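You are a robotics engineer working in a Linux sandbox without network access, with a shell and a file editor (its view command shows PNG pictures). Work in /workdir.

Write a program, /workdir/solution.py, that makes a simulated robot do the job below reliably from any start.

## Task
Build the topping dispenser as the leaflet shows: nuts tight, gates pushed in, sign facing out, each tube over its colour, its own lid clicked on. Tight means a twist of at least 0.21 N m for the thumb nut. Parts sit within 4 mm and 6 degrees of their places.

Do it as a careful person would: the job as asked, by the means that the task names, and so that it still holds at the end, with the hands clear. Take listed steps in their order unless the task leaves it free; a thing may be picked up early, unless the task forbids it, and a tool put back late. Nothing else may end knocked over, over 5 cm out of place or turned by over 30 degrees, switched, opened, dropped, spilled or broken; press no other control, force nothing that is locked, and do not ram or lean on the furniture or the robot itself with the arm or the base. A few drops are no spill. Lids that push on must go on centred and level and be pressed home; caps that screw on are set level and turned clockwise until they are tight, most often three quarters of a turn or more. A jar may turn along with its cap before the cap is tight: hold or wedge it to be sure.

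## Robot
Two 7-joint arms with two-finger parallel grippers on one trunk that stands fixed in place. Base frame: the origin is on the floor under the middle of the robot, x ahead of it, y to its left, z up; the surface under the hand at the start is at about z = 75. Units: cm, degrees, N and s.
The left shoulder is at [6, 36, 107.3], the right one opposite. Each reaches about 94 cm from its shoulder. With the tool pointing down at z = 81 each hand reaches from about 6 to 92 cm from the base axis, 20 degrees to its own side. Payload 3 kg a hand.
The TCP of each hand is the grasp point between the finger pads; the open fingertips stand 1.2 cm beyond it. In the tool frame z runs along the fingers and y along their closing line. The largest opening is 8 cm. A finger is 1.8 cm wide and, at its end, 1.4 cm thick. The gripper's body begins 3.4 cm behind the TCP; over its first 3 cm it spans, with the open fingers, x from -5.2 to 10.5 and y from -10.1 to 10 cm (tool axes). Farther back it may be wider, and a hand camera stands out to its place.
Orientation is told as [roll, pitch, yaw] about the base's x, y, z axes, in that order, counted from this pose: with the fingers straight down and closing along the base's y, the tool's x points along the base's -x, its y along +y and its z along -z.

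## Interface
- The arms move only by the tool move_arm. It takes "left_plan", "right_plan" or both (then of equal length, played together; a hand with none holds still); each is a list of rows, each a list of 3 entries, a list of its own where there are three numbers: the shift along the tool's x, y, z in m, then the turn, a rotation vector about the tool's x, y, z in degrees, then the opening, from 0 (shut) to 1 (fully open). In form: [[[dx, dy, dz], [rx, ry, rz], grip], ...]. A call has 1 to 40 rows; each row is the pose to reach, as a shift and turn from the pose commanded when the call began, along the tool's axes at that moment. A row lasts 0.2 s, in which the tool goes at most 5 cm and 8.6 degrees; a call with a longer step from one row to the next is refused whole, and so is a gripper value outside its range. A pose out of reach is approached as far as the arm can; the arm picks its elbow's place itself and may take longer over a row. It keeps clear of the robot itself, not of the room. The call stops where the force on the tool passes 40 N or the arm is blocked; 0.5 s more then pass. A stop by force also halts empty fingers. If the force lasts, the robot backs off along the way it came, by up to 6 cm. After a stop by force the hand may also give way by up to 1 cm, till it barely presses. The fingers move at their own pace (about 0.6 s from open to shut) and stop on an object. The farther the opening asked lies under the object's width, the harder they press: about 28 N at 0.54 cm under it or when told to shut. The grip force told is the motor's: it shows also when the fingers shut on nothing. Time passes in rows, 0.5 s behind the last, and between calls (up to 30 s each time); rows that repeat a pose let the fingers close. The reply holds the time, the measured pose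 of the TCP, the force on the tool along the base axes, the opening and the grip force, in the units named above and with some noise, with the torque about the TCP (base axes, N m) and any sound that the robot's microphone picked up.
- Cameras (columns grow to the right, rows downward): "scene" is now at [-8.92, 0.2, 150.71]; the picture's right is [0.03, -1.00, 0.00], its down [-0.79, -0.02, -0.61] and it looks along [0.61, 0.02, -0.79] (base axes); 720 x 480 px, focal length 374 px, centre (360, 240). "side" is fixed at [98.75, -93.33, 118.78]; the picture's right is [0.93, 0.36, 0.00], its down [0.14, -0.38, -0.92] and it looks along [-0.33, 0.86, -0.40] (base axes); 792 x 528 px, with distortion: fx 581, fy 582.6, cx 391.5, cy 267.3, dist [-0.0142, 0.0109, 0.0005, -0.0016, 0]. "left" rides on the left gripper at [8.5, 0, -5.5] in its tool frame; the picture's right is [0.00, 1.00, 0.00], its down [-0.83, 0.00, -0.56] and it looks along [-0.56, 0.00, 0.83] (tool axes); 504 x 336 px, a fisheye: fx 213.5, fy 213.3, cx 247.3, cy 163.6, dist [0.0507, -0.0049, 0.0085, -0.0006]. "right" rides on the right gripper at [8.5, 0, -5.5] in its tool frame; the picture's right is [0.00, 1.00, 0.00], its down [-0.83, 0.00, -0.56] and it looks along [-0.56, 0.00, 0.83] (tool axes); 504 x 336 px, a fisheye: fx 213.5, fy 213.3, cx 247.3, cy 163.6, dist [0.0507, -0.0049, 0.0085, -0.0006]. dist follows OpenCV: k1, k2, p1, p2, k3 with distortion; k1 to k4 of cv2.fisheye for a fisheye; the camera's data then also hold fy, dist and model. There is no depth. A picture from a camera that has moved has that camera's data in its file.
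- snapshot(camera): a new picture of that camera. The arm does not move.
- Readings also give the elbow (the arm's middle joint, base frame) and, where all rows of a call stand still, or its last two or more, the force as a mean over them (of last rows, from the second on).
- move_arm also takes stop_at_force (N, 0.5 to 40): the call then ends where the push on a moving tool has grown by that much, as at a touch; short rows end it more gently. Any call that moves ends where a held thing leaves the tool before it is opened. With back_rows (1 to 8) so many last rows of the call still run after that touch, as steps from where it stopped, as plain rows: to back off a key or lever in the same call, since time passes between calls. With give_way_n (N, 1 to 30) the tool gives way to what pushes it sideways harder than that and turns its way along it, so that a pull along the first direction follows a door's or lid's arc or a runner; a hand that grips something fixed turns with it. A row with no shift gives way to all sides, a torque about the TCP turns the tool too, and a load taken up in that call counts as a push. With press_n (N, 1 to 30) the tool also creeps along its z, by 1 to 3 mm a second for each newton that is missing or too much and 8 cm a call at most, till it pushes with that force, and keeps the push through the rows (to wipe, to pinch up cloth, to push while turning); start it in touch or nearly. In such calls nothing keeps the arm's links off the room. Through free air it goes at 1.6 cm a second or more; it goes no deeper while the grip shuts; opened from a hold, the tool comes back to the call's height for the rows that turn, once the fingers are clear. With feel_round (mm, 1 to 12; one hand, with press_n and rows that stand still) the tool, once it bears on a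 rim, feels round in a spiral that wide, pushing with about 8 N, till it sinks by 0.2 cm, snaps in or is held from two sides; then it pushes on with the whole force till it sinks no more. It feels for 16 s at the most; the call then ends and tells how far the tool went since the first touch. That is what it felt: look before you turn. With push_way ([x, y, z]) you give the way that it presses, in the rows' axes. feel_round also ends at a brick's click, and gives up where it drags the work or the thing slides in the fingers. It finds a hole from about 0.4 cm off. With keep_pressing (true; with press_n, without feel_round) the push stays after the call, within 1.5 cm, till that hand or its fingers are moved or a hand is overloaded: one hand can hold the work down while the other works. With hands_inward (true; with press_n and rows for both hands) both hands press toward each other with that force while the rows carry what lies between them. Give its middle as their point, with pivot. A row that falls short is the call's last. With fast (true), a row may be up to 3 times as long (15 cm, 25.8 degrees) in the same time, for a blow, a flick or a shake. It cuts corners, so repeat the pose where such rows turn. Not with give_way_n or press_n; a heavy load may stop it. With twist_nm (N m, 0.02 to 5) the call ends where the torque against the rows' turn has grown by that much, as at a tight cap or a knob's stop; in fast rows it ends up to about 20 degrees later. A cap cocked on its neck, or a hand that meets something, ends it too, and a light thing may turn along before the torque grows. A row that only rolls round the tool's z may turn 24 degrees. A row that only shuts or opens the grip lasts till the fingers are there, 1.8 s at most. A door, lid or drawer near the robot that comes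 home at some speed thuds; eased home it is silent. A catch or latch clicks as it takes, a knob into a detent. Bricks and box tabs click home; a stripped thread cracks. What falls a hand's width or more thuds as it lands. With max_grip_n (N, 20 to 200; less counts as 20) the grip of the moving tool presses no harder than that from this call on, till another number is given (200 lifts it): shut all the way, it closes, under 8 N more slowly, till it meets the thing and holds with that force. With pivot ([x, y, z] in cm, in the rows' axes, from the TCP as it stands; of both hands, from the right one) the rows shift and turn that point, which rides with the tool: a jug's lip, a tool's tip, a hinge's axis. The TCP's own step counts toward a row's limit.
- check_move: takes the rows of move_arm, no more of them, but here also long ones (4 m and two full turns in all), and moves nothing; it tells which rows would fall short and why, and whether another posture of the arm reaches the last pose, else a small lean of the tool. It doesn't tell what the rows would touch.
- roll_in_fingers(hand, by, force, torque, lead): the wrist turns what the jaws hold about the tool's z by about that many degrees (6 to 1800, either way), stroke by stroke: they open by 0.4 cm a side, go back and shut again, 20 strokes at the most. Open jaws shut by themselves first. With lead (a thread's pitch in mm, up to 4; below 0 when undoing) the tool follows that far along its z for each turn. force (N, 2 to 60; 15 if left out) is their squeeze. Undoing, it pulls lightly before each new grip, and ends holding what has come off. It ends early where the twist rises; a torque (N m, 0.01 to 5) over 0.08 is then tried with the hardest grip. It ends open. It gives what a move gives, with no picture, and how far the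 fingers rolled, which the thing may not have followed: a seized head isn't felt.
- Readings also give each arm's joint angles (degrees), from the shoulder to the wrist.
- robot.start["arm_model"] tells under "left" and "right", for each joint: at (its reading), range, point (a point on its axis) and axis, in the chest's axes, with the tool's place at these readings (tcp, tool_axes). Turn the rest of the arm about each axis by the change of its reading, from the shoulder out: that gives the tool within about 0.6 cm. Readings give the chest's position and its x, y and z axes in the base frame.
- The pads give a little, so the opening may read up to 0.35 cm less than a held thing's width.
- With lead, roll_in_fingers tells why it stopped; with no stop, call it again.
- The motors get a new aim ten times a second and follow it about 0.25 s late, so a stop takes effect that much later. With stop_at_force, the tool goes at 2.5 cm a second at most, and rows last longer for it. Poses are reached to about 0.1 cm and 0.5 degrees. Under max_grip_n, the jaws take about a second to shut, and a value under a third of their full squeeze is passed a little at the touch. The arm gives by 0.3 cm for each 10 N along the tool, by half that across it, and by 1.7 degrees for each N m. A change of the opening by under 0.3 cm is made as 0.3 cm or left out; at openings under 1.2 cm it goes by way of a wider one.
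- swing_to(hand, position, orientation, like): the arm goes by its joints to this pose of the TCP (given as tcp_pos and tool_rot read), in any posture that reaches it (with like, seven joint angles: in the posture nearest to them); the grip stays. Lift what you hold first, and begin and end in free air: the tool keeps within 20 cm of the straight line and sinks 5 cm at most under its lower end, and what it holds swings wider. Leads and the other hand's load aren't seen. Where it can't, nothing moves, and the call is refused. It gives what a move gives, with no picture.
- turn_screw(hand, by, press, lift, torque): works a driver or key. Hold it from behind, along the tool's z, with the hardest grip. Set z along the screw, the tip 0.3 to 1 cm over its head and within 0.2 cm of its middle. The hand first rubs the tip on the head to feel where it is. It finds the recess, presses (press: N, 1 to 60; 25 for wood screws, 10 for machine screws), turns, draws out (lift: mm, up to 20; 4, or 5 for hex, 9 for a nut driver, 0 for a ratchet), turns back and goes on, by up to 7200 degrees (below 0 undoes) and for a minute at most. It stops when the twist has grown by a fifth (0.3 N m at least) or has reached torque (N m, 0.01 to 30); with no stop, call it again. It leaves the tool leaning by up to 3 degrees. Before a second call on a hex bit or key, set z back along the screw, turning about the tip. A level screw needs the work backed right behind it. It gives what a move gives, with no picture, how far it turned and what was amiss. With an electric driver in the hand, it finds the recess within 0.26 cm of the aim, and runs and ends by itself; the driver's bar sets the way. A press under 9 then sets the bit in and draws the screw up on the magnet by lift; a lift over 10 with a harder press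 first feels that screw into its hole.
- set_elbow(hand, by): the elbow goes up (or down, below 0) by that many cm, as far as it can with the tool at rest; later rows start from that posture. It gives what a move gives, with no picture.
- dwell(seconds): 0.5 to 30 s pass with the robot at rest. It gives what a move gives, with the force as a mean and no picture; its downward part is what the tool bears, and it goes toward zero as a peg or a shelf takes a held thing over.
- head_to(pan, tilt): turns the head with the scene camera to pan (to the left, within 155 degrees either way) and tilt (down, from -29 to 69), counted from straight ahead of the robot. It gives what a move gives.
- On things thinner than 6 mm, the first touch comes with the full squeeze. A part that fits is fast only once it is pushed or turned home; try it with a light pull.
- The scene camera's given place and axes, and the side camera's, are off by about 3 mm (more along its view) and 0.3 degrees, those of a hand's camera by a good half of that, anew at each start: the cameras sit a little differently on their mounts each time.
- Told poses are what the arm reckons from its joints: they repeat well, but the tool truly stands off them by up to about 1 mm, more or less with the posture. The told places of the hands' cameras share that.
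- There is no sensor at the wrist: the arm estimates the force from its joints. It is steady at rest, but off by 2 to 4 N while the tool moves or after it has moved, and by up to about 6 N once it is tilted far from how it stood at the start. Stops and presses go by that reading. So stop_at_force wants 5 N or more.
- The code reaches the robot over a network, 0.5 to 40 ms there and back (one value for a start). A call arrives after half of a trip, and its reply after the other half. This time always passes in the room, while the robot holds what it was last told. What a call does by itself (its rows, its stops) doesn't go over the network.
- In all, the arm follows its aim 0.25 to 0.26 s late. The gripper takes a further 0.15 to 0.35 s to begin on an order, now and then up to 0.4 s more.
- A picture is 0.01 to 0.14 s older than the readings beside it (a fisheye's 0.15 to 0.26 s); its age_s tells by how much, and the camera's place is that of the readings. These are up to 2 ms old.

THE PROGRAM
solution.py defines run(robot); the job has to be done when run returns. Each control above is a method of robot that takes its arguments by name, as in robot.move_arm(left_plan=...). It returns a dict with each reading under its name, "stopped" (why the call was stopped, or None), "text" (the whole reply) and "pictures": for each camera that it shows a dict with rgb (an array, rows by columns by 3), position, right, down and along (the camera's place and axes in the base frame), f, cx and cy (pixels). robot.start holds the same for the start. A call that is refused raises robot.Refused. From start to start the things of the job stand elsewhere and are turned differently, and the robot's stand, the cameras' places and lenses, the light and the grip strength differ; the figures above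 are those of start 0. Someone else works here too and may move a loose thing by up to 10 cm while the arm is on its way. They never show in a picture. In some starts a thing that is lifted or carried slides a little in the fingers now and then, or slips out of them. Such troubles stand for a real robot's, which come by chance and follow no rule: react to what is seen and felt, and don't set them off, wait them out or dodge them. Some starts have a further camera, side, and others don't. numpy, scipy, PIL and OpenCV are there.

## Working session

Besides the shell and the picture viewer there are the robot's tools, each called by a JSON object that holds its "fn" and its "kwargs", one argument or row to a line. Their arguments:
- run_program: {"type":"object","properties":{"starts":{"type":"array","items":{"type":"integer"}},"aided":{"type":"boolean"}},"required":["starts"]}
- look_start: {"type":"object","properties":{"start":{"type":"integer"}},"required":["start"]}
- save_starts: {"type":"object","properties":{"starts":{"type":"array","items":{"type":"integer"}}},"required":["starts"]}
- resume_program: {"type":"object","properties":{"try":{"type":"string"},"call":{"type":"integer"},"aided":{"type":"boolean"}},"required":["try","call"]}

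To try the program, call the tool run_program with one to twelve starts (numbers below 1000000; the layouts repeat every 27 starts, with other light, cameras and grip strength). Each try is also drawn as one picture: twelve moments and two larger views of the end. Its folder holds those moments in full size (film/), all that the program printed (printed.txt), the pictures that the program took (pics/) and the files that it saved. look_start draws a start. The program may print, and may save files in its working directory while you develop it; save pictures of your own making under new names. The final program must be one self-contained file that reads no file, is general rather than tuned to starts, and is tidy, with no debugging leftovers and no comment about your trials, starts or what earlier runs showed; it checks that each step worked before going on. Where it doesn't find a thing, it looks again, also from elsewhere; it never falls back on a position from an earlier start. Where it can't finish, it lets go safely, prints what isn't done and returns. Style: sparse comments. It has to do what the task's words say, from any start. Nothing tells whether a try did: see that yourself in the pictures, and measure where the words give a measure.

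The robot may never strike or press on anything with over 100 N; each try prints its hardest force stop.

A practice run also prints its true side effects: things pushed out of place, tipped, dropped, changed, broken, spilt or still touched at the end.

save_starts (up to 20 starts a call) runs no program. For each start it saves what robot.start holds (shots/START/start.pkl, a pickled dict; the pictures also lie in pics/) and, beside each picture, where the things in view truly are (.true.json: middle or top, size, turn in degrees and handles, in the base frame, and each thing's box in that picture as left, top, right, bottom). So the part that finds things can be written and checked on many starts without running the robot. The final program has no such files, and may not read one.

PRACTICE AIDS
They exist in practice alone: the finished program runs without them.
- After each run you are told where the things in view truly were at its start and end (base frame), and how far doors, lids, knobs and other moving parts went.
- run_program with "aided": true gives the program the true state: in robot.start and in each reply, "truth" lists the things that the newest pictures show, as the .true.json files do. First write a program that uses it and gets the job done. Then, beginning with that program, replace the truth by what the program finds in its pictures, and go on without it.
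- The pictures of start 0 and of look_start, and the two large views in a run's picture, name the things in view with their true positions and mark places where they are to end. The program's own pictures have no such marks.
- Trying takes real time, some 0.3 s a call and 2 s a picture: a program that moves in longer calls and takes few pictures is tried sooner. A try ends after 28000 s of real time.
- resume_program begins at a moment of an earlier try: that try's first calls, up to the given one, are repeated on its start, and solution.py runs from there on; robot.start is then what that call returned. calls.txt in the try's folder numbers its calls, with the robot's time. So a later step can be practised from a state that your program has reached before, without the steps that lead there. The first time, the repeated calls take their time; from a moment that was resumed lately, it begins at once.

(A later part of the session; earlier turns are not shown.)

```bash
cd /workdir && cat src/10_geometry.py src/20_parts.py
```

```text
"""Builds the topping dispenser in the leaflet's order. Lengths in cm, angles in degrees."""
import contextlib
import copy
import itertools
import time
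from dataclasses import dataclass
from functools import cached_property, lru_cache, partial

import cv2
import numpy as np
from scipy.spatial.distance import cdist
from scipy.spatial.transform import Rotation

TABLE_Z = 75.0
UP = np.array([0.0, 0.0, 1.0])


class Trouble(Exception):
    """A step did not work as planned."""


# ---------------------------------------------------------------- poses and solids

def shift(x=0.0, y=0.0, z=0.0):
    pose = np.eye(4)
    pose[:3, 3] = x, y, z
    return pose


def turn(x=0.0, y=0.0, z=0.0):
    pose = np.eye(4)
    pose[:3, :3] = cv2.Rodrigues(np.radians([x, y, z], dtype=float))[0]
    return pose


def inverse(pose):
    result = np.eye(4)
    result[:3, :3] = pose[:3, :3].T
    result[:3, 3] = -pose[:3, 3] @ pose[:3, :3]
    return result


def apply(pose, points):
    return np.asarray(points) @ pose[:3, :3].T + pose[:3, 3]


def unit(vector):
    return vector / (np.linalg.norm(vector) + 1e-12)


def raised(pose, height):
    return shift(z=height) @ pose


def rotvec(rotation):
    return Rotation.from_matrix(rotation[:3, :3]).as_rotvec(degrees=True)


def nudged(pose, change):
    """Shifts a pose and turns it about its own origin, both in base axes."""
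    result = turn(*change[3:]) @ pose
    result[:3, 3] = pose[:3, 3] + change[:3]
    return result


def difference(start, end):
    return np.r_[end[:3, 3] - start[:3, 3], rotvec(end @ inverse(start))]


def apart(start, end):
    change = difference(start, end)
    return np.linalg.norm(change[:3]), np.linalg.norm(change[3:])


def between(start, end, step, turn_step, long_way=False):
    change = difference(start, end)
    if long_way:
        change[3:] -= 360 * unit(change[3:])
    count = max(1, int(np.ceil(max(np.linalg.norm(change[:3]) / step, np.linalg.norm(change[3:]) / turn_step))))
    return [nudged(start, change * k / count) for k in range(1, count + 1)]


def yaw_of(pose):
    return np.degrees(np.arctan2(pose[1, 0], pose[0, 0]))


def tilt_of(pose):
    return np.degrees(np.arccos(np.clip(pose[2, 2], -1, 1)))


def tilt_axis(pose):
    """The axis of its own about which a pose is tilted."""
    return unit(np.cross(pose[2, :3], UP) + (1e-4, 0, 0))


def wrapped(angle, period=360):
    return (angle + period / 2) % period - period / 2


def spread(low, high, step):
    return np.linspace(low, high, max(int(np.ceil((high - low) / step - 0.013)), 1) + 1)


def midpoints(low, high, step):
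    marks = spread(low, high, step)
    return (marks[1:] + marks[:-1]) / 2


def thinned(rows, count):
    return rows[np.linspace(0, len(rows) - 1, min(count, len(rows))).astype(int)]


def segment(start, end, step):
    start, end = np.asarray(start, float), np.asarray(end, float)
    length = np.linalg.norm(end - start)
    points = start + midpoints(0, length, step)[:, None] * (end - start) / length
    return np.hstack([points, np.tile((end - start) / length, (len(points), 1))])


def rectangle(x, y, z, step):
    return np.vstack([segment((x * i, y * j, z), (-x * j, y * i, z), step) for i in (-1, 1) for j in (-1, 1)])


def circle(x, y, z, radius, step):
    angle = midpoints(0, 2 * np.pi, min(step / radius, 0.5))
    cos, sin = np.cos(angle), np.sin(angle)
    return np.column_stack([x + radius * cos, y + radius * sin, z + 0 * cos, -sin, cos, 0 * cos])


class Box:
    """A block. Its holes are drilled from above and given as x, y, radius and the height of their floor."""

    def __init__(self, x, y, z, colour=None, drawn=True, holes=()):
        self.low, self.high = np.sort(np.array([x, y, z], float)).T
        self.colour, self.drawn, self.holes = colour, drawn, holes

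    def distance(self, points):
        excess = np.maximum(self.low - points, points - self.high)
        worst = np.maximum(np.maximum(excess[..., 0], excess[..., 1]), excess[..., 2])
        outside = np.maximum(excess, 0)
        result = np.sqrt(np.einsum("...i,...i", outside, outside)) + np.minimum(worst, 0)
        for x, y, radius, floor in self.holes:
            inside = radius - np.hypot(points[..., 0] - x, points[..., 1] - y)
            result = np.maximum(result, np.minimum(inside, points[..., 2] - floor))
        return result

    def hides(self, points, eye):
        way = eye - points + 1e-9
        first, second = (self.low + 0.02 - points) / way, (self.high - 0.02 - points) / way
        enter, leave = np.minimum(first, second).max(1), np.maximum(first, second).min(1)
        return np.maximum(enter, 0) < np.minimum(leave, 1)

    def edges(self, step):
        corners = [np.where(bits, self.high, self.low) for bits in itertools.product((0, 1), repeat=3)]
        return ([segment(a, b, step) for a, b in itertools.combinations(corners, 2) if (a != b).sum() == 1]
                + [circle(x, y, self.high[2], radius, step) for x, y, radius, _ in self.holes])

    def flanks(self, eye, step):
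        return []

    def skin(self, step):
        marks = [spread(low, high, step) for low, high in zip(self.low, self.high)]
        grid = np.stack(np.meshgrid(*marks), -1).reshape(-1, 3)
        return grid[np.abs(self.distance(grid)) < 1e-6]


class Round:
    """An upright cylinder or cone, with an optional bore."""

    def __init__(self, z, radius, colour=None, bore=0.0, at=(0, 0), drawn=True):
        self.z, self.radii = z, np.broadcast_to(radius, 2)
        self.bore, self.at = bore, np.array(at, float)
        self.colour, self.drawn = colour, drawn

    def distance(self, points):
        radial = np.hypot(points[..., 0] - self.at[0], points[..., 1] - self.at[1])
        side = radial - np.interp(points[..., 2], self.z, self.radii)
        if self.bore:
            side = np.maximum(side, self.bore - radial)
        end = np.maximum(self.z[0] - points[..., 2], points[..., 2] - self.z[1])
        return np.hypot(np.maximum(side, 0), np.maximum(end, 0)) + np.minimum(np.maximum(side, end), 0)

    def hides(self, points, eye):
        way = eye - points + 1e-9
        start, flat = points[:, :2] - self.at, way[:, :2]
        a, b, c = (flat ** 2).sum(1), (start * flat).sum(1), (start ** 2).sum(1)
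        root = np.sqrt(np.maximum(b * b - a * (c - (self.radii.min() - 0.02) ** 2), 0))
        ends = (np.array([[self.z[0] + 0.02], [self.z[1] - 0.02]]) - points[:, 2]) / way[:, 2]
        enter = np.maximum(np.maximum((-b - root) / a, ends.min(0)), 0)
        leave = np.minimum(np.minimum((-b + root) / a, ends.max(0)), 1)
        widest = np.maximum(c + enter * (2 * b + enter * a), c + leave * (2 * b + leave * a))
        return (enter < leave) & (widest > (self.bore + 0.02) ** 2)

    def edges(self, step):
        rims = [circle(*self.at, z, radius, step) for z, radius in zip(self.z, self.radii)]
        return rims + [circle(*self.at, z, self.bore, step) for z in self.z if self.bore]

    def flanks(self, eye, step):
        offset = eye[:2] - self.at
        slope = (self.radii[1] - self.radii[0]) / (self.z[1] - self.z[0])
        cosine = (self.radii[0] + slope * (eye[2] - self.z[0])) / (np.hypot(*offset) + 1e-9)
        if abs(cosine) > 0.9:
            return []
        angles = np.arctan2(offset[1], offset[0]) + np.arccos(cosine) * np.array([-1, 1])
        return [segment(*[np.r_[self.at + radius * side, z] for z, radius in zip(self.z, self.radii)], step)
                for side in np.column_stack([np.cos(angles), np.sin(angles)])]

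    def skin(self, step):
        rings = [(z, np.interp(z, self.z, self.radii)) for z in spread(*self.z, step)]
        rings += [(z, r) for z, radius in zip(self.z, self.radii)
                  for r in spread(max(self.bore, 0.1), radius, step)[:-1]]
        return np.vstack([circle(*self.at, z, radius, step)[:, :3] for z, radius in rings])


class Shape:
    """A union of solids. Its edges are rows of a point and a direction."""

    def __init__(self, solids, lines=(), step=0.3):
        self.solids, self.lines, self.step = solids, list(lines), step

    def distance(self, points):
        return np.min([solid.distance(points) for solid in self.solids], axis=0)

    def hides(self, points, eye):
        return np.any([solid.hides(points, eye) for solid in self.solids], axis=0)

    @cached_property
    def creases(self):
        edges = np.vstack([edge for solid in self.solids if solid.drawn for edge in solid.edges(self.step)])
        first = np.cross(edges[:, 3:], np.where(np.abs(edges[:, 5:]) > 0.9, [1, 0, 0], UP))
        second = np.cross(edges[:, 3:], first)
        filled = sum(self.distance(edges[:, :3] + a * first + b * second) < 0
                     for a in (-0.04, 0.04) for b in (-0.02, 0.02))
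        return np.vstack([edges[filled % 2 == 1]] + self.lines)

    def all_edges(self, eye):
        flanks = [edge for solid in self.solids if solid.drawn for edge in solid.flanks(eye, self.step)]
        return np.vstack([self.creases] + flanks)

    def outline(self, eye):
        edges = self.all_edges(eye)
        return edges[~self.hides(edges[:, :3], eye)]

    @cached_property
    def skin(self):
        points = np.vstack([solid.skin(max(0.6, self.step)) for solid in self.solids])
        return points[self.distance(points) > -0.05]

    @cached_property
    def hulls(self):
        return [solid.skin(5) for solid in self.solids]

    @cached_property
    def paint(self):
        coats = [(solid.skin(2 * self.step), solid.colour) for solid in self.solids if solid.colour]
        points = np.vstack([points for points, _ in coats])
        colours = np.concatenate([[colour] * len(points) for points, colour in coats])
        outside = self.distance(points) > -0.01
        return points[outside], colours[outside]

    def painted(self, eye, count):
        """Some points of the surface (with an eye, those that it sees) and their colours."""
        points, colours = self.paint
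        chosen = np.random.default_rng(0).permutation(len(points))[:count]
        if eye is not None:
            chosen = chosen[~self.hides(points[chosen], eye)]
        return points[chosen], colours[chosen]

    @cached_property
    def centre(self):
        return (self.skin.min(0) + self.skin.max(0)) / 2

    @cached_property
    def radius(self):
        return np.linalg.norm(self.skin - self.centre, axis=1).max()


# ---------------------------------------------------------------- the kit

SIDES = (-1, 1)
COLUMNS = (-1, 0, 1)
PITCH = 7.6
ROW_Y = 0.7
POST_X = 14.0
CLIP_Y = -4.9
BASE_TOP = 1.6
POST_TOP = 9.4
TRAY_FLOOR = 0.4
BRIDGE_TOP = POST_TOP + 1.2
FLAVOURS = ("brown", "pink", "green")


@dataclass(frozen=True)
class Grip:
    """Where the TCP goes on a part, how wide the part is there, and the hand's turns about the part's z."""
    centre: tuple
    width: float
    yaws: tuple = (0,)
    cost: float = 0.0
    play: float = 1.6
    pitches: tuple = (-180, 180)
    rough: bool = False  # good only for moving the part on the table


@dataclass(eq=False)
class Kind:
    name: str
    shape: Shape
    period: int = 360  # of its symmetry about z, 0 if it is round
    grips: tuple = ()
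    tipped: tuple = ()  # other ways to lie than upright
    rights_itself: tuple = ()  # tilts from which it drops back upright
    leads: tuple = ((0, 0, 0),)  # the points that enter its seat first
    twins: tuple = ()  # turns after which it looks nearly the same

    @cached_property
    def symmetries(self):
        return [turn(z=yaw) for yaw in range(0, 360, self.period or 15)]

    def resting(self, rotation):
        return shift(z=-apply(rotation, self.shape.skin)[:, 2].min()) @ rotation


@dataclass(eq=False)
class Thing:
    kind: Kind
    pose: np.ndarray
    score: float = 1.0
    flavour: str = None
    parent: "Thing" = None

    @property
    def centre(self):
        return apply(self.pose, self.kind.shape.centre)

    def distance(self, points):
        return self.kind.shape.distance(apply(inverse(self.pose), points))

    def surface(self, count=10000):
        return apply(self.pose, thinned(self.kind.shape.skin, count))


def span(half, middle=0.0):
    return middle - half, middle + half


def stand_shape():
    rib, clip = (BASE_TOP, BASE_TOP + 0.4), (BASE_TOP, 2.8)
    solids = [Box(span(15.74), span(6.03), (0, 1.43), "black")]
    for side in SIDES:
        solids += [Round((BASE_TOP, POST_TOP), 0.9, at=(side * POST_X, ROW_Y)),
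                   Round((POST_TOP, 11.65), 0.37, at=(side * POST_X, ROW_Y)),
                   Box(span(6.05), span(0.14, ROW_Y + side * 4.05), rib),
                   Box(span(0.14, side * 11.85), span(2.5, ROW_Y), rib),
                   Box(span(0.15, side * 9.25), span(0.62, CLIP_Y), clip)]
        solids += [Box(span(0.84, side * 8.26), span(0.16, CLIP_Y + cheek * 0.46), clip) for cheek in SIDES]
    return Shape(solids)


def tray_shape():
    solids = [Box(span(11.2), span(3.4), (0, 0.28), "grey", drawn=False)]
    solids += [Round((0.28, 0.72), 2.94, bore=2.67, at=(k * PITCH, 0)) for k in COLUMNS]
    for side, (half, z) in itertools.product(SIDES, ((3.42, (0.2, 0.7)), (3.55, (0.7, 1.2)), (3.66, (1.2, 1.6)))):
        solids += [Box(span(7.8 + half), span(0.05, side * half), z, drawn=False),
                   Box(span(0.05, side * (7.8 + half)), span(half), z, drawn=False)]
    return Shape(solids, [rectangle(7.8 + half, half, z, 0.3) for half, z in ((3.77, 1.6), (3.58, 1.6), (3.32, 0.28))])


def bridge_shape():
    ribs = [Box(span(0.125, k * PITCH + side * 2.645), span(2.2), (1.2, 1.6), drawn=False)
            for k in COLUMNS for side in SIDES]
    holes = [(k * PITCH, 0, 1.15, -9) for k in COLUMNS] + [(side * POST_X, 0, 0.45, -9) for side in SIDES]
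    return Shape([Box(span(15.7), span(2.8), (0, 1.2), "wood", holes=holes)] + ribs)


def valve_shape():
    return Shape([Round((0, 2.2), 1.06), Box(span(2.4), span(2.5), (2.2, 2.66), "grey"),
                  *[Box((side * 1.59, side * 2.4), span(2.5), (2.66, 3.52)) for side in SIDES],
                  Box(span(2.4), span(2.5), (3.52, 4.04), "grey"), Round((4.04, 5.5), 2.06, bore=1.6)], step=0.2)


def sign_shape():
    labels = [Box(span(2.8, 6 * k), (-0.23, -0.2), (1.4, 2.5), colour, drawn=False)
              for k, colour in enumerate(FLAVOURS, -1)]
    return Shape([Box(span(9), span(0.2), (0, 2.6))] + labels, step=0.2)


def cup_shape():
    return Shape([Round((0, 0.33), 2.45), Round((0.33, 3.15), 2.45, "grey", bore=2.16)], step=0.2)


def gate_shape():
    return Shape([Box(span(1.39), (-1.85, 2.88), (0, 0.7), "orange"),
                  Box(span(1.39), (2.88, 3.19), (0.17, 0.53), drawn=False),
                  Box(span(1.36), (-3.18, -1.85), (0, 2.53), "orange")],
                 [segment((-1.39, 3.19, z), (1.39, 3.19, z), 0.2) for z in (0.17, 0.53)], step=0.2)


def tube_shape():
    return Shape([Round((0, 1.85), 1.48, "filled"), Round((1.85, 3.05), (1.48, 2.45), "filled"),
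                  Round((3.05, 7.5), 2.45, "filled"), Round((7.5, 8.9), 2.45), Round((8.9, 9.1), 2.45, "grey")],
                 [circle(0, 0, 3.05, 2.45, 0.2)], step=0.2)


def holder_shape():
    rails = [Box(span(6), (side * 0.35, side * 0.94), (0.56, 1.56), "wood") for side in SIDES]
    return Shape([Box(span(6), span(2.2), (0, 0.56), "wood")] + rails)


def outline_shape(top):
    return Shape([Box(span(15.7), span(2.8, ROW_Y), (POST_TOP, 12.4)), Box(span(10.4), span(2.8, ROW_Y), (12.4, top))],
                 step=2)


def axial_grips(width, *heights, yaws=(0,)):
    return tuple(Grip((0, 0, z), width, yaws, 0.3 * k) for k, z in enumerate(heights))


def round_grips(width, *heights):
    """Grips on the axis, and one short of it for a part that is hard to reach."""
    return axial_grips(width, *heights) + (Grip((width / 3, 0, heights[1]), width - 0.1, (0,), 5, 1.6, (10, 60), True),)


ON_SIDE, UPSIDE_DOWN = turn(x=90), turn(x=180)
ACROSS = (90, 270)
ASLANT = tuple(yaw + side * angle for yaw in ACROSS for side in SIDES for angle in (13, 26, 39))
STAND = Kind("stand", stand_shape())
TRAY = Kind("crumb tray", tray_shape(), 180,
            tuple(Grip((x, 3.6, z), 0.3, (0, 180), z + abs(x)) for x in (0, -4, 4, -8, 8) for z in (1.95, 2.15)))
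BRIDGE = Kind("bridge", bridge_shape(), 180,
              axial_grips(5.6, 1.4, 1.7) + tuple(Grip((x, 0, z), 5.54, ACROSS, z + x / 4, 0.66)
                                                for x in (0, PITCH) for z in (2.46, 2.6, 2.7)),
              leads=((-POST_X, 0, 0), (POST_X, 0, 0)))
CUP = Kind("cup", cup_shape(), 0, round_grips(4.9, 2.95, 3.25, 2.0, 1.3), (ON_SIDE, UPSIDE_DOWN), (15, 30))
NUT = Kind("thumb nut", Shape([Round((0.4, 1.77), 1.46, "black", bore=0.39), Round((0, 0.4), 0.9)], step=0.2), 0,
           axial_grips(2.95, 1.6, 1.95), (ON_SIDE,), (15, 30))
VALVE = Kind("valve body", valve_shape(), 180,
             axial_grips(4.1, 5.45, 5.75, yaws=range(0, 180, 15))
             + (Grip((0, 0, 3.7), 4.8, (90,), -3), Grip((0, 0, 3.7), 5.0, cost=-3)),
             tuple(turn(*axis) for tilt in (56, 90, 103) for axis in ((tilt, 0), (0, tilt))) + (UPSIDE_DOWN,),
             twins=(turn(z=90),))
GATE = Kind("slide gate", gate_shape(), 360,
            (Grip((0, -2.9, 2.0), 2.8, ACROSS), Grip((0, -2.5, 1.9), 2.8, ACROSS, 0.3),
             Grip((0, -3.4, 2.0), 2.8, ACROSS, 1.5), Grip((0, -2.52, 2.4), 1.35, (0, 180), 0.5),
             Grip((0, -2.52, 2.3), 3.0, ASLANT, 5, rough=True)),
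            (turn(y=90), turn(y=-90), turn(x=90), turn(x=-160)), (15, 30), ((-1.4, 3.2, 0), (1.4, 3.2, 0)))
TUBE = Kind("tube", tube_shape(), 0, round_grips(5.0, 7.4, 8.4, 6.0, 4.6), (ON_SIDE,))
LIDS = [Kind(f"{colour} lid", Shape([Round((0, 1.37), 2.79, colour)], step=0.2), 0,
             round_grips(5.6, 1.4, 1.7), (ON_SIDE,), (15, 30)) for colour in FLAVOURS]
SIGN = Kind("sign", sign_shape(), 360, (Grip((0, 0, 2.6), 0.4, (0, 180)),), (turn(x=90), turn(x=-90)))
HOLDER = Kind("sign holder", holder_shape(), 360, (Grip((0, 0, 1.95), 1.9, (0, 180)), Grip((0, 0, 2.2), 1.9, (0, 180), 0.5)))
IN_HOLDER = shift(z=0.6)
RACK_FLOOR = 0.65
RACK_HOLES = [(8.2 * k, y, radius, RACK_FLOOR) for k in COLUMNS for y, radius in ((4, 1.64), (-4, 1.25))]
RACK = Kind("rack", Shape([Box(span(11.5), span(7), (0, 2.75), "wood", holes=RACK_HOLES)]))
LEAFLET = Kind("leaflet", Shape([Box(span(21), (0, 0.1), (0.5, 30.5), "grey")],
                                [segment((x, 0, 1.3), (x, 0, 27.4), 0.6) for x in (-10.1, 0, 10.1)]
                                + [segment((-20, 0, z), (20, 0, z), 0.6) for z in (10, 18.7, 27.4)], step=0.6))
LEAFLET_LEAN = turn(x=-30)
EASEL_FOOT = Kind("easel", Shape([Box(span(21), (0, 18.5), (0, 0.5))], step=1))
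TABLE_HALF = np.array([40.5, 60.0])
TABLE = Kind("table", Shape([Box(*map(span, TABLE_HALF), (-0.1, 0), "grey")], step=1.5), 180)
ELBOW_ROOM = Kind("room for a hand", Shape([Round((-5, 10), 11)], step=3))
HALF_BUILT, BUILT = Kind("half a dispenser", outline_shape(13.9)), Kind("dispenser", outline_shape(22.4))
WALL = Kind("wall", Shape([Box(span(150), (0, 40), (0, 100))], step=10))
```

```bash
cd /workdir && cat src/30_view.py src/40_find.py src/45_bench.py
```

```text
# ---------------------------------------------------------------- pictures and edge fitting

PLAN_FOCAL, PLAN_HALF = 170, 290
COLOURS = ("grey", "black", "filled", "orange", "wood", *FLAVOURS)
FILLINGS = {"black": 1, "pink": 1, "green": 1, "wood": 0.5}  # a tube's wall mirrors what it stands on


def ramp(value, zero, one):
    return np.clip((value - zero) / (one - zero), 0, 1)


def likeness(colour, tone):
    """How well tones (logarithms of RGB over the table's grey) match a named colour."""
    red, green, blue = tone[..., 0], tone[..., 1], tone[..., 2]
    redness, yellowness, light = red - green, (red + green) / 2 - blue, (red + green + blue) / 3
    hue, chroma = np.degrees(np.arctan2(yellowness, redness)), np.hypot(redness, yellowness)
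    if colour == "grey":
        return ramp(chroma, 0.34, 0.22) * ramp(light, -1.1, -0.6)
    if colour == "black":
        return ramp(chroma, 0.3, 0.18) * ramp(light, -0.15, -0.55)
    if colour == "filled":
        return np.max([share * likeness(name, tone) for name, share in FILLINGS.items()], axis=0)
    low, high, least = {"pink": (-25, 20, 0.25), "brown": (25, 65, 0.12), "orange": (40, 75, 0.65),
                        "wood": (55, 88, 0.28), "green": (98, 170, 0.25)}[colour]
    match = ramp(hue, low - 10, low) * ramp(hue, high + 10, high) * ramp(chroma, 0.55 * least, least)
    if colour == "orange":
        return match * ramp(redness, 0.25, 0.36)
    return match * ramp(light, -0.1, -0.45) if colour == "brown" else match


def fingertip_edges():
    """The sharp edges of the open hand's black pads, in the tool frame."""
    ends = [((0.88, 4.15, 1.0), (0.88, 4.7, 1.0)), ((0.88, 4.917, 0.9), (0.88, 4.933, -0.35)),
            ((0.6, 4.771, -0.55), (-0.7, 4.765, -0.55)), ((-0.88, 4.1, -0.48), (-0.88, 4.6, -0.48))]
    return np.vstack([segment(*np.array(pair) * (1, side, 1), 0.1) for side in SIDES for pair in ends])


PADS = Shape([], [fingertip_edges()], step=0.2)


@lru_cache(maxsize=None)
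def hand_outline(gap):
    solids = [Box(span(2.6), span(10.3), (-10, -3.2))]
    for side in SIDES:
        solids += [Box(span(1.1), (side * (gap / 2 - 0.1), side * (gap / 2 + 1.6)), (-1, 1.35)),
                   Box(span(1.3), (side * gap / 2, side * (gap / 2 + 2.6)), (-3.4, -0.3))]
    return Shape(solids)


class View:
    """A picture from a hand's fisheye camera."""

    def __init__(self, picture, tool, mount, gap, grey=None):
        self.tool, self.pose, self.hand = tool, tool @ mount, hand_outline(round(gap, 1))
        self.focal = np.array([picture["f"], picture["fy"]], np.float32)
        self.middle = np.array([picture["cx"], picture["cy"]], np.float32)
        self.lens = np.array([*picture["dist"][::-1], 1], np.float32)
        self.rgb = cv2.GaussianBlur(np.asarray(picture["rgb"], np.float32), (0, 0), 0.6)
        self.grey = np.median(self.rgb[:200, 80:-80], axis=(0, 1)) if grey is None else grey
        self.carried = []

    def in_tool_frame(self):
        view = copy.copy(self)
        view.tool, view.pose, view.carried = np.eye(4), inverse(self.tool) @ self.pose, []
        return view

    def remount(self, correction):
        self.pose = self.pose @ correction
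        vars(self).pop("plan", None)

    @property
    def eye(self):
        return self.pose[:3, 3]

    def pixels(self, local):
        off_axis = np.hypot(local[..., 0], local[..., 1]) + 1e-6
        angle = np.minimum(np.arctan2(off_axis, local[..., 2]), 1.6)
        scale = angle * np.polyval(self.lens, angle * angle) / off_axis
        return local[..., :2] * scale[..., None] * self.focal + self.middle

    def project(self, points):
        return self.pixels(apply(inverse(self.pose), points))

    def covers(self, pixels, border=3):
        height, width = self.rgb.shape[:2]
        offset = (pixels - self.middle) / self.focal
        return ((pixels[..., 0] > border) & (pixels[..., 0] < width - 1 - border) & (pixels[..., 1] > border)
                & (pixels[..., 1] < height - 1 - border)
                & (np.hypot(offset[..., 0], offset[..., 1]) < 1.15 - border / self.focal[0]))

    def unhidden(self, points, blockers):
        keep = np.ones(len(points), bool)
        for shape, pose in [(self.hand, self.tool), *self.carried, *blockers]:
            way, offset = points - self.eye, apply(pose, shape.centre) - self.eye
            nearest = way * np.clip(way @ offset / (way ** 2).sum(1), 0, 1)[:, None]
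            close = keep & (np.linalg.norm(nearest - offset, axis=1) < shape.radius)
            if close.any():
                keep[close] = ~shape.hides(apply(inverse(pose), points[close]), apply(inverse(pose), self.eye))
        return keep

    def sees(self, points, blockers):
        return self.covers(self.project(points)) & self.unhidden(points, blockers)

    def tones(self, pixels):
        rgb = cv2.remap(self.rgb, pixels.astype(np.float32), None, cv2.INTER_LINEAR)
        return np.log((rgb + 12) / (self.grey + 12))

    def plan_mask(self, things):
        mask = np.ones((2 * PLAN_HALF, 2 * PLAN_HALF), np.uint8)
        for thing in things:
            for corners in thing.kind.shape.hulls:
                rays = apply(thing.pose, corners) - self.eye
                pixels = rays[:, 1::-1] / np.maximum(-rays[:, 2:], 1) * PLAN_FOCAL + PLAN_HALF
                cv2.fillConvexPoly(mask, cv2.convexHull(np.round(pixels).astype(np.int32)), 0)
        return cv2.erode(mask, None, iterations=2)

    @cached_property
    def plan(self):
        """The picture's colours and edges as if the camera had looked straight down, weighted by steepness."""
        marks = (np.arange(2 * PLAN_HALF, dtype=np.float32) - PLAN_HALF) / PLAN_FOCAL
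        rays = np.stack(np.broadcast_arrays(marks[:, None], marks, np.float32(-1)), -1)
        pixels = self.pixels(rays @ self.pose[:3, :3].astype(np.float32))
        few = rays[2::4, 2::4]
        hidden = ~self.unhidden(self.eye + 30 * few.reshape(-1, 3), [])
        hidden = cv2.dilate(hidden.reshape(few.shape[:2]).astype(np.uint8), None).repeat(4, 0).repeat(4, 1)
        weight, tones = (self.covers(pixels) & (hidden == 0)) / (rays ** 2).sum(-1) ** 2, self.tones(pixels)
        layers = {colour: (likeness(colour, tones) * weight * 255 + 0.5).astype(np.uint8) for colour in COLOURS}
        along_x, along_y = [cv2.Scharr(tones, -1, k, 1 - k) / 32 for k in (0, 1)]
        doubled = np.dstack([(along_y ** 2 - along_x ** 2).mean(2), (-2 * along_x * along_y).mean(2)])
        doubled *= (255 * weight / (np.linalg.norm(doubled, axis=2) + 0.02 ** 2))[..., None]
        return dict(layers, weight=(255 * weight + 0.5).astype(np.uint8), edges=np.round(doubled).astype(np.int16))


class Matches:
    """The image edges that lie near the visible edges of a shape."""

    def __init__(self, view, shape, pose, reach, blockers=()):
        edges = PADS.lines[0] if shape is PADS else shape.outline(apply(inverse(pose), view.eye))
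        points = apply(pose, edges[:, :3])
        pixels = view.project(points)
        along = view.project(apply(pose, edges[:, :3] + 0.02 * edges[:, 3:6])) - pixels
        length = np.linalg.norm(along, axis=1) + 1e-9
        keep = view.covers(pixels, reach + 2)
        keep &= length > 0.3 * 0.02 * view.focal[0] / np.linalg.norm(points - view.eye, axis=1)
        if shape is not PADS:
            keep[keep] = view.unhidden(points[keep], blockers)
        self.view, self.edges, self.pixels = view, edges[keep], pixels[keep]
        along = along[keep] / length[keep, None]
        self.normals = along[:, ::-1] * [1, -1]
        self.weight = np.minimum(1, length[keep] / 0.02 * shape.step / 4)
        self.offsets = self.gains = self.merits = np.zeros((0, 2 + reach // 3))
        if keep.any():
            self._scan(along, reach)

    def _scan(self, along, reach):
        steps = np.arange(-reach - 1, reach + 1.01, 0.5)
        grid = self.pixels[:, None] + steps[:, None] * self.normals[:, None]
        profile = np.mean([cv2.remap(self.view.rgb, (grid + side * along[:, None]).astype(np.float32), None,
                                     cv2.INTER_CUBIC) for side in (-1.2, 0, 1.2)], axis=0)
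        slope = np.sqrt(((profile[:, 2:] - profile[:, :-2]) ** 2).mean(2))
        left, mid, right = slope[:, :-2], slope[:, 1:-1], slope[:, 2:]
        peak = (mid > left) & (mid >= right)
        offsets = steps[2:-2] + np.where(peak, 0.25 * (left - right) / (left - 2 * mid + right - 1e-9), 0)
        power = np.where(peak, mid / (1.5 + 0.015 * profile[:, 2:-2].mean(2)), 0) ** 2
        gains = self.weight[:, None] * power / (power + 1 + 0.1 * cv2.dilate(power, np.ones((1, 13), np.uint8)))
        strongest = np.argsort(-power, axis=1)[:, :self.offsets.shape[1]]
        self.offsets, self.gains, self.merits = [np.take_along_axis(values, strongest, 1)
                                                 for values in (offsets, gains, gains * (power / 25) ** 0.3)]

    def across(self, pixels):
        return ((pixels - self.pixels) * self.normals).sum(1)

    def trust(self, moved=0.0, width=1.0):
        return (self.gains * np.exp(-0.5 * ((self.offsets.T - moved).T / width) ** 2)).max(1)


def settle(matches, moved, sigma, prior, widths, starts=1, scatter=1.0):
    """Robust least squares, from some starts, for the change that puts model edges on image edges.

    moved(change) gives the edge points' movements across their edges, one array for each Matches.
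    """
    free = np.flatnonzero(sigma)
    base = np.concatenate(moved(0 * sigma))
    jacobian = np.column_stack([(np.concatenate(moved(0.01 * sigma * np.eye(len(sigma))[k])) - base) / 0.01
                                for k in free])
    offsets = np.concatenate([match.offsets for match in matches]) - base[:, None]
    merits = 0.5 * np.concatenate([match.merits for match in matches])
    if starts > 1 and len(base) > 300:
        jacobian, offsets, merits = [thinned(rows, 300) for rows in (jacobian, offsets, merits * len(base) / 300)]
    centre, rows = prior[free] / sigma[free], np.arange(len(offsets))
    changes = np.random.default_rng(0).normal(0, scatter, (starts, len(free))) * np.linspace(0, 1, starts)[:, None] ** 0.5
    for width in np.repeat(widths, 3):
        misses = (offsets / width).astype(np.float32) - (changes @ jacobian.T / width).astype(np.float32)[..., None]
        pulls = merits.astype(np.float32) * np.exp(-0.5 * np.minimum(misses ** 2, 50))
        trust, target = pulls.max(2), offsets[rows, pulls.argmax(2)]
        scores = trust.sum(1) - (changes - centre) ** 2 @ np.full(len(free), 0.5)
        weighted = trust[:, None] * jacobian.T
        changes = np.linalg.solve(weighted @ jacobian + np.eye(len(free)),
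                                  weighted @ target[..., None] + centre[:, None])[..., 0]
    change = 0 * sigma
    change[free] = changes[scores.argmax()] * sigma[free]
    return change


def agreement(matches, width=1.0):
    return sum(match.trust(width=width).sum() for match in matches) / (sum(match.weight.sum() for match in matches) + 3)


def fit(shape, guess, views, sigma, blockers=(), reach=6, about=(0, 0, 0), starts=1):
    """Refines a pose by its edges, turning it about one of its points. Also gives the share of the edges found."""
    pose = guess = guess @ shift(*about)
    back = inverse(shift(*about))
    rounds = (reach, [3, 2, 1.2][:2 + (starts > 1)], starts, 1), (6, [1.8, 1.2, 0.9], 1 + starts // 6, 0.2), (4, [1, 0.7], 1, 0)
    for search, *options in rounds:
        matches = [Matches(view, shape, pose @ back, search, blockers) for view in views]

        def moved(change):
            return [match.across(match.view.project(apply(nudged(pose, change) @ back, match.edges[:, :3])))
                    for match in matches]

        pose = nudged(pose, settle(matches, moved, np.array(sigma, float), difference(pose, guess), *options))
    return pose @ back, agreement([Matches(view, shape, pose @ back, 4, blockers) for view in views])


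def align_with_fingertips(views):
    """Shifts the camera of some open-handed views so that the fingertips appear where they are."""
    matches = [Matches(view.in_tool_frame(), PADS, np.eye(4), 16) for view in views]

    def trust(error):
        return sum(match.trust(match.across(match.view.project(match.edges[:, :3] + error)), 1.2).sum()
                   for match in matches)

    marks = spread(-0.6, 0.6, 0.06)
    error = np.array(max(itertools.product((-0.2, 0, 0.2), marks, marks), key=trust))
    for view in views:
        view.remount(shift(*-error @ matches[0].view.pose[:3, :3]))


def calibrate(cameras, things):
    """Corrects cameras, each a list of open-handed views, so that they agree on the things and the fingertips."""
    sigma = np.array([[0.1, 0.1, 0.15, 0.2, 0.2, 0.2]] * len(cameras) + [[0.2, 0.2, 0, 0, 0, 1]] * len(things))
    for widths in ([2.5, 1.8], [1.4, 1], [0.8]):
        sightings = []
        for c, views in enumerate(cameras):
            sightings += [(c, c, Matches(view, PADS, view.tool, 5)) for view in views[:6]]
            for t, thing in enumerate(things, len(cameras)):
                blockers = [(other.kind.shape, other.pose) for other in things if other is not thing]
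                sightings += [(c, t, Matches(view, thing.kind.shape, thing.pose, 5, blockers)) for view in views
                              if np.linalg.norm(view.eye - thing.centre) < 50 and tilt_of(thing.pose) < 1
                              and thing.kind.shape.radius < 19]

        def moved(change):
            changes, result = change.reshape(-1, 6), []
            for c, t, match in sightings:
                pixels = match.pixels
                if changes[[c, t]].any():
                    place = match.view.tool if t == c else nudged(things[t - len(cameras)].pose, changes[t])
                    camera = match.view.pose @ nudged(np.eye(4), changes[c])
                    pixels = match.view.pixels(apply(inverse(camera) @ place, match.edges[:, :3]))
                result.append(match.across(pixels))
            return result

        best = settle([match for _, _, match in sightings], moved, sigma.ravel(), 0 * sigma.ravel(), widths)
        for views, change in zip(cameras, best.reshape(-1, 6)):
            for view in views:
                view.remount(nudged(np.eye(4), change))
        for thing, change in zip(things, best.reshape(-1, 6)[len(cameras):]):
            thing.pose = nudged(thing.pose, change)


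# ---------------------------------------------------------------- finding things

class Sweep:
    """The edges and colours of several views, laid over each other level by level on a grid."""
    CELL = 0.35
    BINS = 12
    TOP = 13

    def __init__(self, views, low, high, masked=()):
        self.views, self.low = views, np.array(low, float)
        self.size = np.ceil((high - self.low) / self.CELL).astype(int)
        self.masks = [view.plan_mask(masked) for view in views]
        self.planes = {}

    def blend(self, level, layer):
        total = np.int16(0)
        for view, mask in zip(self.views, self.masks):
            zoom = PLAN_FOCAL / max(view.eye[2] - TABLE_Z - level * self.CELL, 2)
            corner = (self.low - view.eye[:2]) * zoom + PLAN_HALF
            mapping = np.array([[zoom * self.CELL, 0, corner[1]], [0, zoom * self.CELL, corner[0]]])
            total = total + cv2.warpAffine(cv2.copyTo(view.plan[layer], mask), mapping, self.size[::-1].tolist(),
                                           flags=cv2.INTER_LINEAR | cv2.WARP_INVERSE_MAP)
        return total

    def plane(self, level, layer):
        """In per cent, a colour's share, or for a number the evidence of edges that run that way."""
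        planes = self.planes.setdefault(level, {})
        if not planes:
            planes["scale"] = 100 / (self.blend(level, "weight") + np.float32(8))
        if layer in COLOURS and layer not in planes:
            planes[layer] = (self.blend(level, layer) * planes["scale"]).astype(np.int8)
        elif layer not in planes:
            first, second = [part * planes["scale"] for part in cv2.split(self.blend(level, "edges"))]
            for k, angle in enumerate(np.linspace(0, 2 * np.pi, self.BINS, endpoint=False, dtype=np.float32)):
                planes[k] = (first * np.cos(angle) + second * np.sin(angle)).astype(np.int8)
        return planes[layer]

    def total(self, cells, layers, low, high):
        result = np.zeros(high - low, np.int16)
        for (x, y, level), layer in zip(cells.tolist(), layers):
            x0, y0 = low[0] + x, low[1] + y
            part = self.plane(level, layer)[max(x0, 0):max(high[0] + x, 0), max(y0, 0):max(high[1] + y, 0)]
            x0, y0 = max(-x0, 0), max(-y0, 0)
            result[x0:x0 + part.shape[0], y0:y0 + part.shape[1]] += part
        return result / np.float32(100 * len(cells))

    def proposals(self, kind, rest, count, centre=None, reach=None, yaws=None):
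        """The likeliest poses of a kind that lies as rest says, but anywhere and turned any way."""
        shape = kind.shape
        rest = shift(*-apply(rest, shape.centre)[:2]) @ rest
        edges, (spots, colours) = shape.outline(apply(inverse(rest), [0, 0, 60])), shape.painted(None, 60)
        edges = thinned(edges[apply(rest, edges[:, :3])[:, 2] < self.TOP], 150)
        spots, colours = [part[apply(rest, spots)[:, 2] < self.TOP] for part in (spots, colours)]
        low, high = np.zeros(2, int), self.size
        if centre is not None:
            low, high = [np.clip((centre[:2] + side * reach - self.low) / self.CELL, 0, self.size).astype(int)
                         for side in SIDES]
            if (low == high).any():
                return []
        yaws = yaws or (0, max(kind.period, 1) if abs(rest[2, 2]) > 0.99 else 360)
        best, best_yaw = np.full(high - low, -1, np.float32), np.zeros(high - low, np.float32)
        for yaw in np.arange(*yaws, np.degrees(0.6 / shape.radius)):
            pose = turn(z=yaw) @ rest
            ways = edges[:, 3:] @ pose[:3, :3].T
            bins = np.round(np.arctan2(ways[:, 1], ways[:, 0]) / np.pi * self.BINS).astype(int) % self.BINS
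            score = self.total(np.round(apply(pose, edges[:, :3]) / self.CELL).astype(int), bins.tolist(), low, high)
            score *= 0.1 + self.total(np.round(apply(pose, spots) / self.CELL).astype(int), colours, low, high)
            best_yaw[score > best] = yaw
            np.maximum(best, score, out=best)
        peaks = np.argwhere(best == cv2.dilate(best, np.ones((7, 7), np.uint8)))
        peaks = peaks[np.argsort(-best[tuple(peaks.T)])[:count]]
        return [(best[x, y], shift(*self.low + (low + (x, y)) * self.CELL, TABLE_Z) @ turn(z=best_yaw[x, y]) @ rest)
                for x, y in peaks]


ON_TABLE = (0.4, 0.4, 0, 0, 0, 4)


def best_views(shape, pose, views, blockers, count):
    points = apply(pose, thinned(shape.skin, 30))
    worth = [view.sees(points, blockers).mean() / np.linalg.norm(points.mean(0) - view.eye) for view in views]
    return [views[k] for k in np.argsort(worth)[::-1][:count] if worth[k] >= 0.3 * max(worth)]


def colour_match(shape, pose, views, blockers):
    matches = []
    for view in views:
        points, colours = shape.painted(apply(inverse(pose), view.eye), 200)
        points = apply(pose, points)
        pixels, seen = view.project(points), view.sees(points, blockers)
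        for colour in set(colours):
            chosen = seen & (colours == colour)
            if chosen.any():
                matches.extend(likeness(colour, view.tones(pixels[None, chosen]))[0])
    return sum(matches) / (len(matches) + 2)


def examine(kind, guess, views, others, sigma=ON_TABLE, **search):
    """Fits a kind near a guess. The thing's score tells how well it matches the pictures."""
    blockers = [(other.kind.shape, other.pose) for other in others]
    views = best_views(kind.shape, guess, views, blockers, 4 if kind.shape.radius < 8 else 8)
    guesses = [guess] + [guess @ twin for twin in kind.twins if sigma is ON_TABLE]
    pose, edges = max((fit(kind.shape, each, views, sigma, blockers, **search) for each in guesses), key=lambda f: f[1])
    return Thing(kind, pose, edges * colour_match(kind.shape, pose, views, blockers) ** 0.5)


def overlaps(thing, others, depth=0.25):
    for other in others:
        if other.kind in (RACK, HOLDER) and thing.pose[2, 3] > TABLE_Z + 0.4 and tilt_of(thing.pose) < 5:
            continue
        offset = np.linalg.norm(thing.centre - other.centre)
        if offset < thing.kind.shape.radius + other.kind.shape.radius:
            for first, second in ((thing, other), (other, thing)):
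                distances = first.distance(second.surface(400))
                if offset < 2.2 or distances.min() < -depth or (distances < 0).mean() > 0.5 * depth:
                    return True
    return False


def candidates(kind, rests, sweep, known, table, count):
    found = []
    for rest in rests:
        free = (pose for _, pose in sweep.proposals(kind, rest, 60)
                if on_table(table, pose[:3, 3]) and not overlaps(Thing(kind, pose), known, 0.6))
        found += [examine(kind, pose, sweep.views, known) for pose in itertools.islice(free, count)]
    return found


def in_rack(kinds, rack, sweep, known):
    found = []
    for kind, (x, y, _, floor) in itertools.product(kinds & {TUBE, VALVE}, RACK_HOLES):
        for _, pose in sweep.proposals(kind, shift(z=floor), 1, apply(rack.pose, (x, y, 0)), 1):
            found.append(examine(kind, pose, sweep.views, known))
    return found


def on_table(table, points, border=0.0):
    return (np.abs(apply(inverse(table.pose), points)[..., :2]) < TABLE_HALF - border).all()


def accept(found, wanted, known, least):
    """Moves the best of the found things that don't run into each other from wanted to known."""
    for thing in sorted(found, key=lambda thing: -thing.score):
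        if thing.score >= least and thing.kind in wanted and not overlaps(thing, known):
            wanted.remove(thing.kind)
            known.append(thing)


def colourfulness(sign, views, blockers):
    """The evidence that the sign's front shows a pink and a green label; below zero where it is seen blank."""
    points, total = apply(sign, [[(middle + x, -0.25, 1.8) for x in spread(-2.4, 2.4, 0.2)] for middle in (0, 6)]), 0
    for view in views:
        pink, green = view.tones(view.project(points)) @ [1, -1, 0]
        seen = view.sees(points[0], blockers) & view.sees(points[1], blockers)
        total += max(-unit(view.eye - sign[:3, 3]) @ sign[:3, 1], 0) ** 2 * (pink - green - 0.17) @ seen
    return total


def pinkness(tube, views, others):
    """Ranks a tube's filling from green (low) to pink (high). The wall is clear only where seen face on."""
    blockers = [(other.kind.shape, other.pose) for other in others if other is not tube]
    wall = np.vstack([circle(0, 0, z, 2.5, 0.5)[:, :3] for z in (3.6, 4.6, 5.6, 6.6)])
    points, normals = apply(tube.pose, wall), wall * [0.4, 0.4, 0] @ tube.pose[:3, :3].T
    values, weights = [], []
    for view in views:
        way, pixels = view.eye - points, view.project(points)
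        facing = np.maximum((way * normals).sum(1) / np.linalg.norm(way, axis=1), 0)
        weights.append(facing ** 4 * view.sees(points, blockers) + 1e-9)
        values.append(view.tones(pixels[None])[0] @ [0.75, -1.25, 0.5])
    return np.average(values, weights=weights)


LARGE = (STAND, RACK, BRIDGE, HOLDER, TRAY)
SMALL = (*LIDS, *(TUBE, GATE, CUP, VALVE) * 3, NUT, NUT)
SURE, SEEN, POSSIBLE, FAINT = 0.42, 0.3, 0.22, 0.15


class Bench:
    """What stands where on the table."""

    def __init__(self, views):
        sweep = Sweep(views, (15, -95), (118, 95))
        self.table = Thing(TABLE, sweep.proposals(TABLE, np.eye(4), 1, yaws=(-20, 20))[0][1])
        rim = apply(self.table.pose, TABLE.shape.skin)[:, :2]
        self.area = rim.min(0) - 2, rim.max(0) + 2
        sweep = Sweep(views, *self.area)
        leaflet = max(candidates(LEAFLET, [LEAFLET_LEAN], sweep, [], self.table, 8), key=lambda thing: thing.score)
        ends = [self.table.pose @ turn(z=yaw) @ shift(y=TABLE_HALF[1]) for yaw in (0, 180)]
        self.things = [leaflet, Thing(EASEL_FOOT, leaflet.pose @ inverse(LEAFLET_LEAN))]
        self.wall = Thing(WALL, min(ends, key=lambda end: self.clutter(end, views)))

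    def clutter(self, end, views):
        """How much is to be seen beyond an end of the table. A wall shows nothing."""
        x, z = np.meshgrid(spread(-38, 38, 0.5), spread(11, 20, 3))
        points = apply(end, np.dstack([x, 0 * x, z]))
        changes = []
        for view in views:
            pixels = view.project(points)
            seen = view.covers(pixels, 8) & view.unhidden(points.reshape(-1, 3), self.blockers()).reshape(x.shape)
            seen = cv2.erode(seen.astype(np.uint8), np.ones((1, 9), np.uint8)) > 0
            changes.extend(np.abs(np.diff(view.tones(pixels).mean(2)))[seen[:, 1:]] > 0.08)
        return np.mean(changes)

    @property
    def tall(self):
        return [self.wall, self.the(LEAFLET)]

    @property
    def loose(self):
        return [thing for thing in self.every(*SMALL) if not thing.parent]

    def blockers(self, *ignored):
        return [(thing.kind.shape, thing.pose) for thing in self.others(*ignored)]

    def others(self, *ignored):
        return [thing for thing in self.things if thing not in ignored]

    def every(self, *kinds):
        return [thing for thing in self.things if thing.kind in kinds]

    def the(self, kind):
        return self.every(kind)[0]

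    def riders(self, thing):
        direct = [other for other in self.things if other.parent is thing]
        return direct + [rider for other in direct for rider in self.riders(other)]

    def relocate(self, thing, pose):
        change = pose @ inverse(thing.pose)
        for rider in self.riders(thing):
            rider.pose = change @ rider.pose
        thing.pose = pose

    def search(self, wanted, views, known, area=None):
        """Looks for the wanted kinds (with repeats) between the known things. Returns what it found."""
        area, wanted, count, known = area or self.area, list(wanted), len(known), list(known)

        def gather(kinds, sweep, tipped=False):
            return [thing for kind in dict.fromkeys(kinds) for thing in candidates(
                kind, [np.eye(4), *map(kind.resting, kind.tipped * tipped)], sweep, known, self.table,
                2 + 2 * wanted.count(kind))]

        sweep = Sweep(views, *area, [thing for thing in known if thing.kind not in (RACK, HOLDER)])
        for kind in [kind for kind in LARGE if kind in wanted]:
            accept(gather([kind], sweep), wanted, known, POSSIBLE)
        racked = [thing for rack in known if rack.kind is RACK for thing in in_rack(set(wanted), rack, sweep, known)]
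        for tipped, least in ((False, SURE), (True, POSSIBLE)):
            if wanted:
                sweep = Sweep(views, *area, known)
                accept(racked + gather(wanted, sweep, tipped), wanted, known, least)
        for thing in known[count:]:
            sunk = thing.surface()[:, 2].min() - TABLE_Z
            thing.pose = raised(thing.pose, (RACK_FLOOR if thing in racked else 0) - sunk)
        return known[count:]

    def free_spots(self, thing, near, reserved=()):
        """Places on the table for a thing, first the roomy ones that lie near the given points."""
        marks = [spread(6 - half, half - 6, 3) for half in TABLE_HALF]
        points = apply(self.table.pose, list(itertools.product(*marks, [0])))
        room = np.min([other.distance(points + 0.3 * UP) for other in [self.wall, *self.others(thing), *reserved]], 0)
        room -= min(thing.kind.shape.radius, 5)
        cost = np.maximum(6 - room, 0) ** 2 + sum(np.linalg.norm(points - point, axis=1) for point in near) / 3
        return [points[k] for k in np.argsort(cost) if room[k] > 0.5]
```

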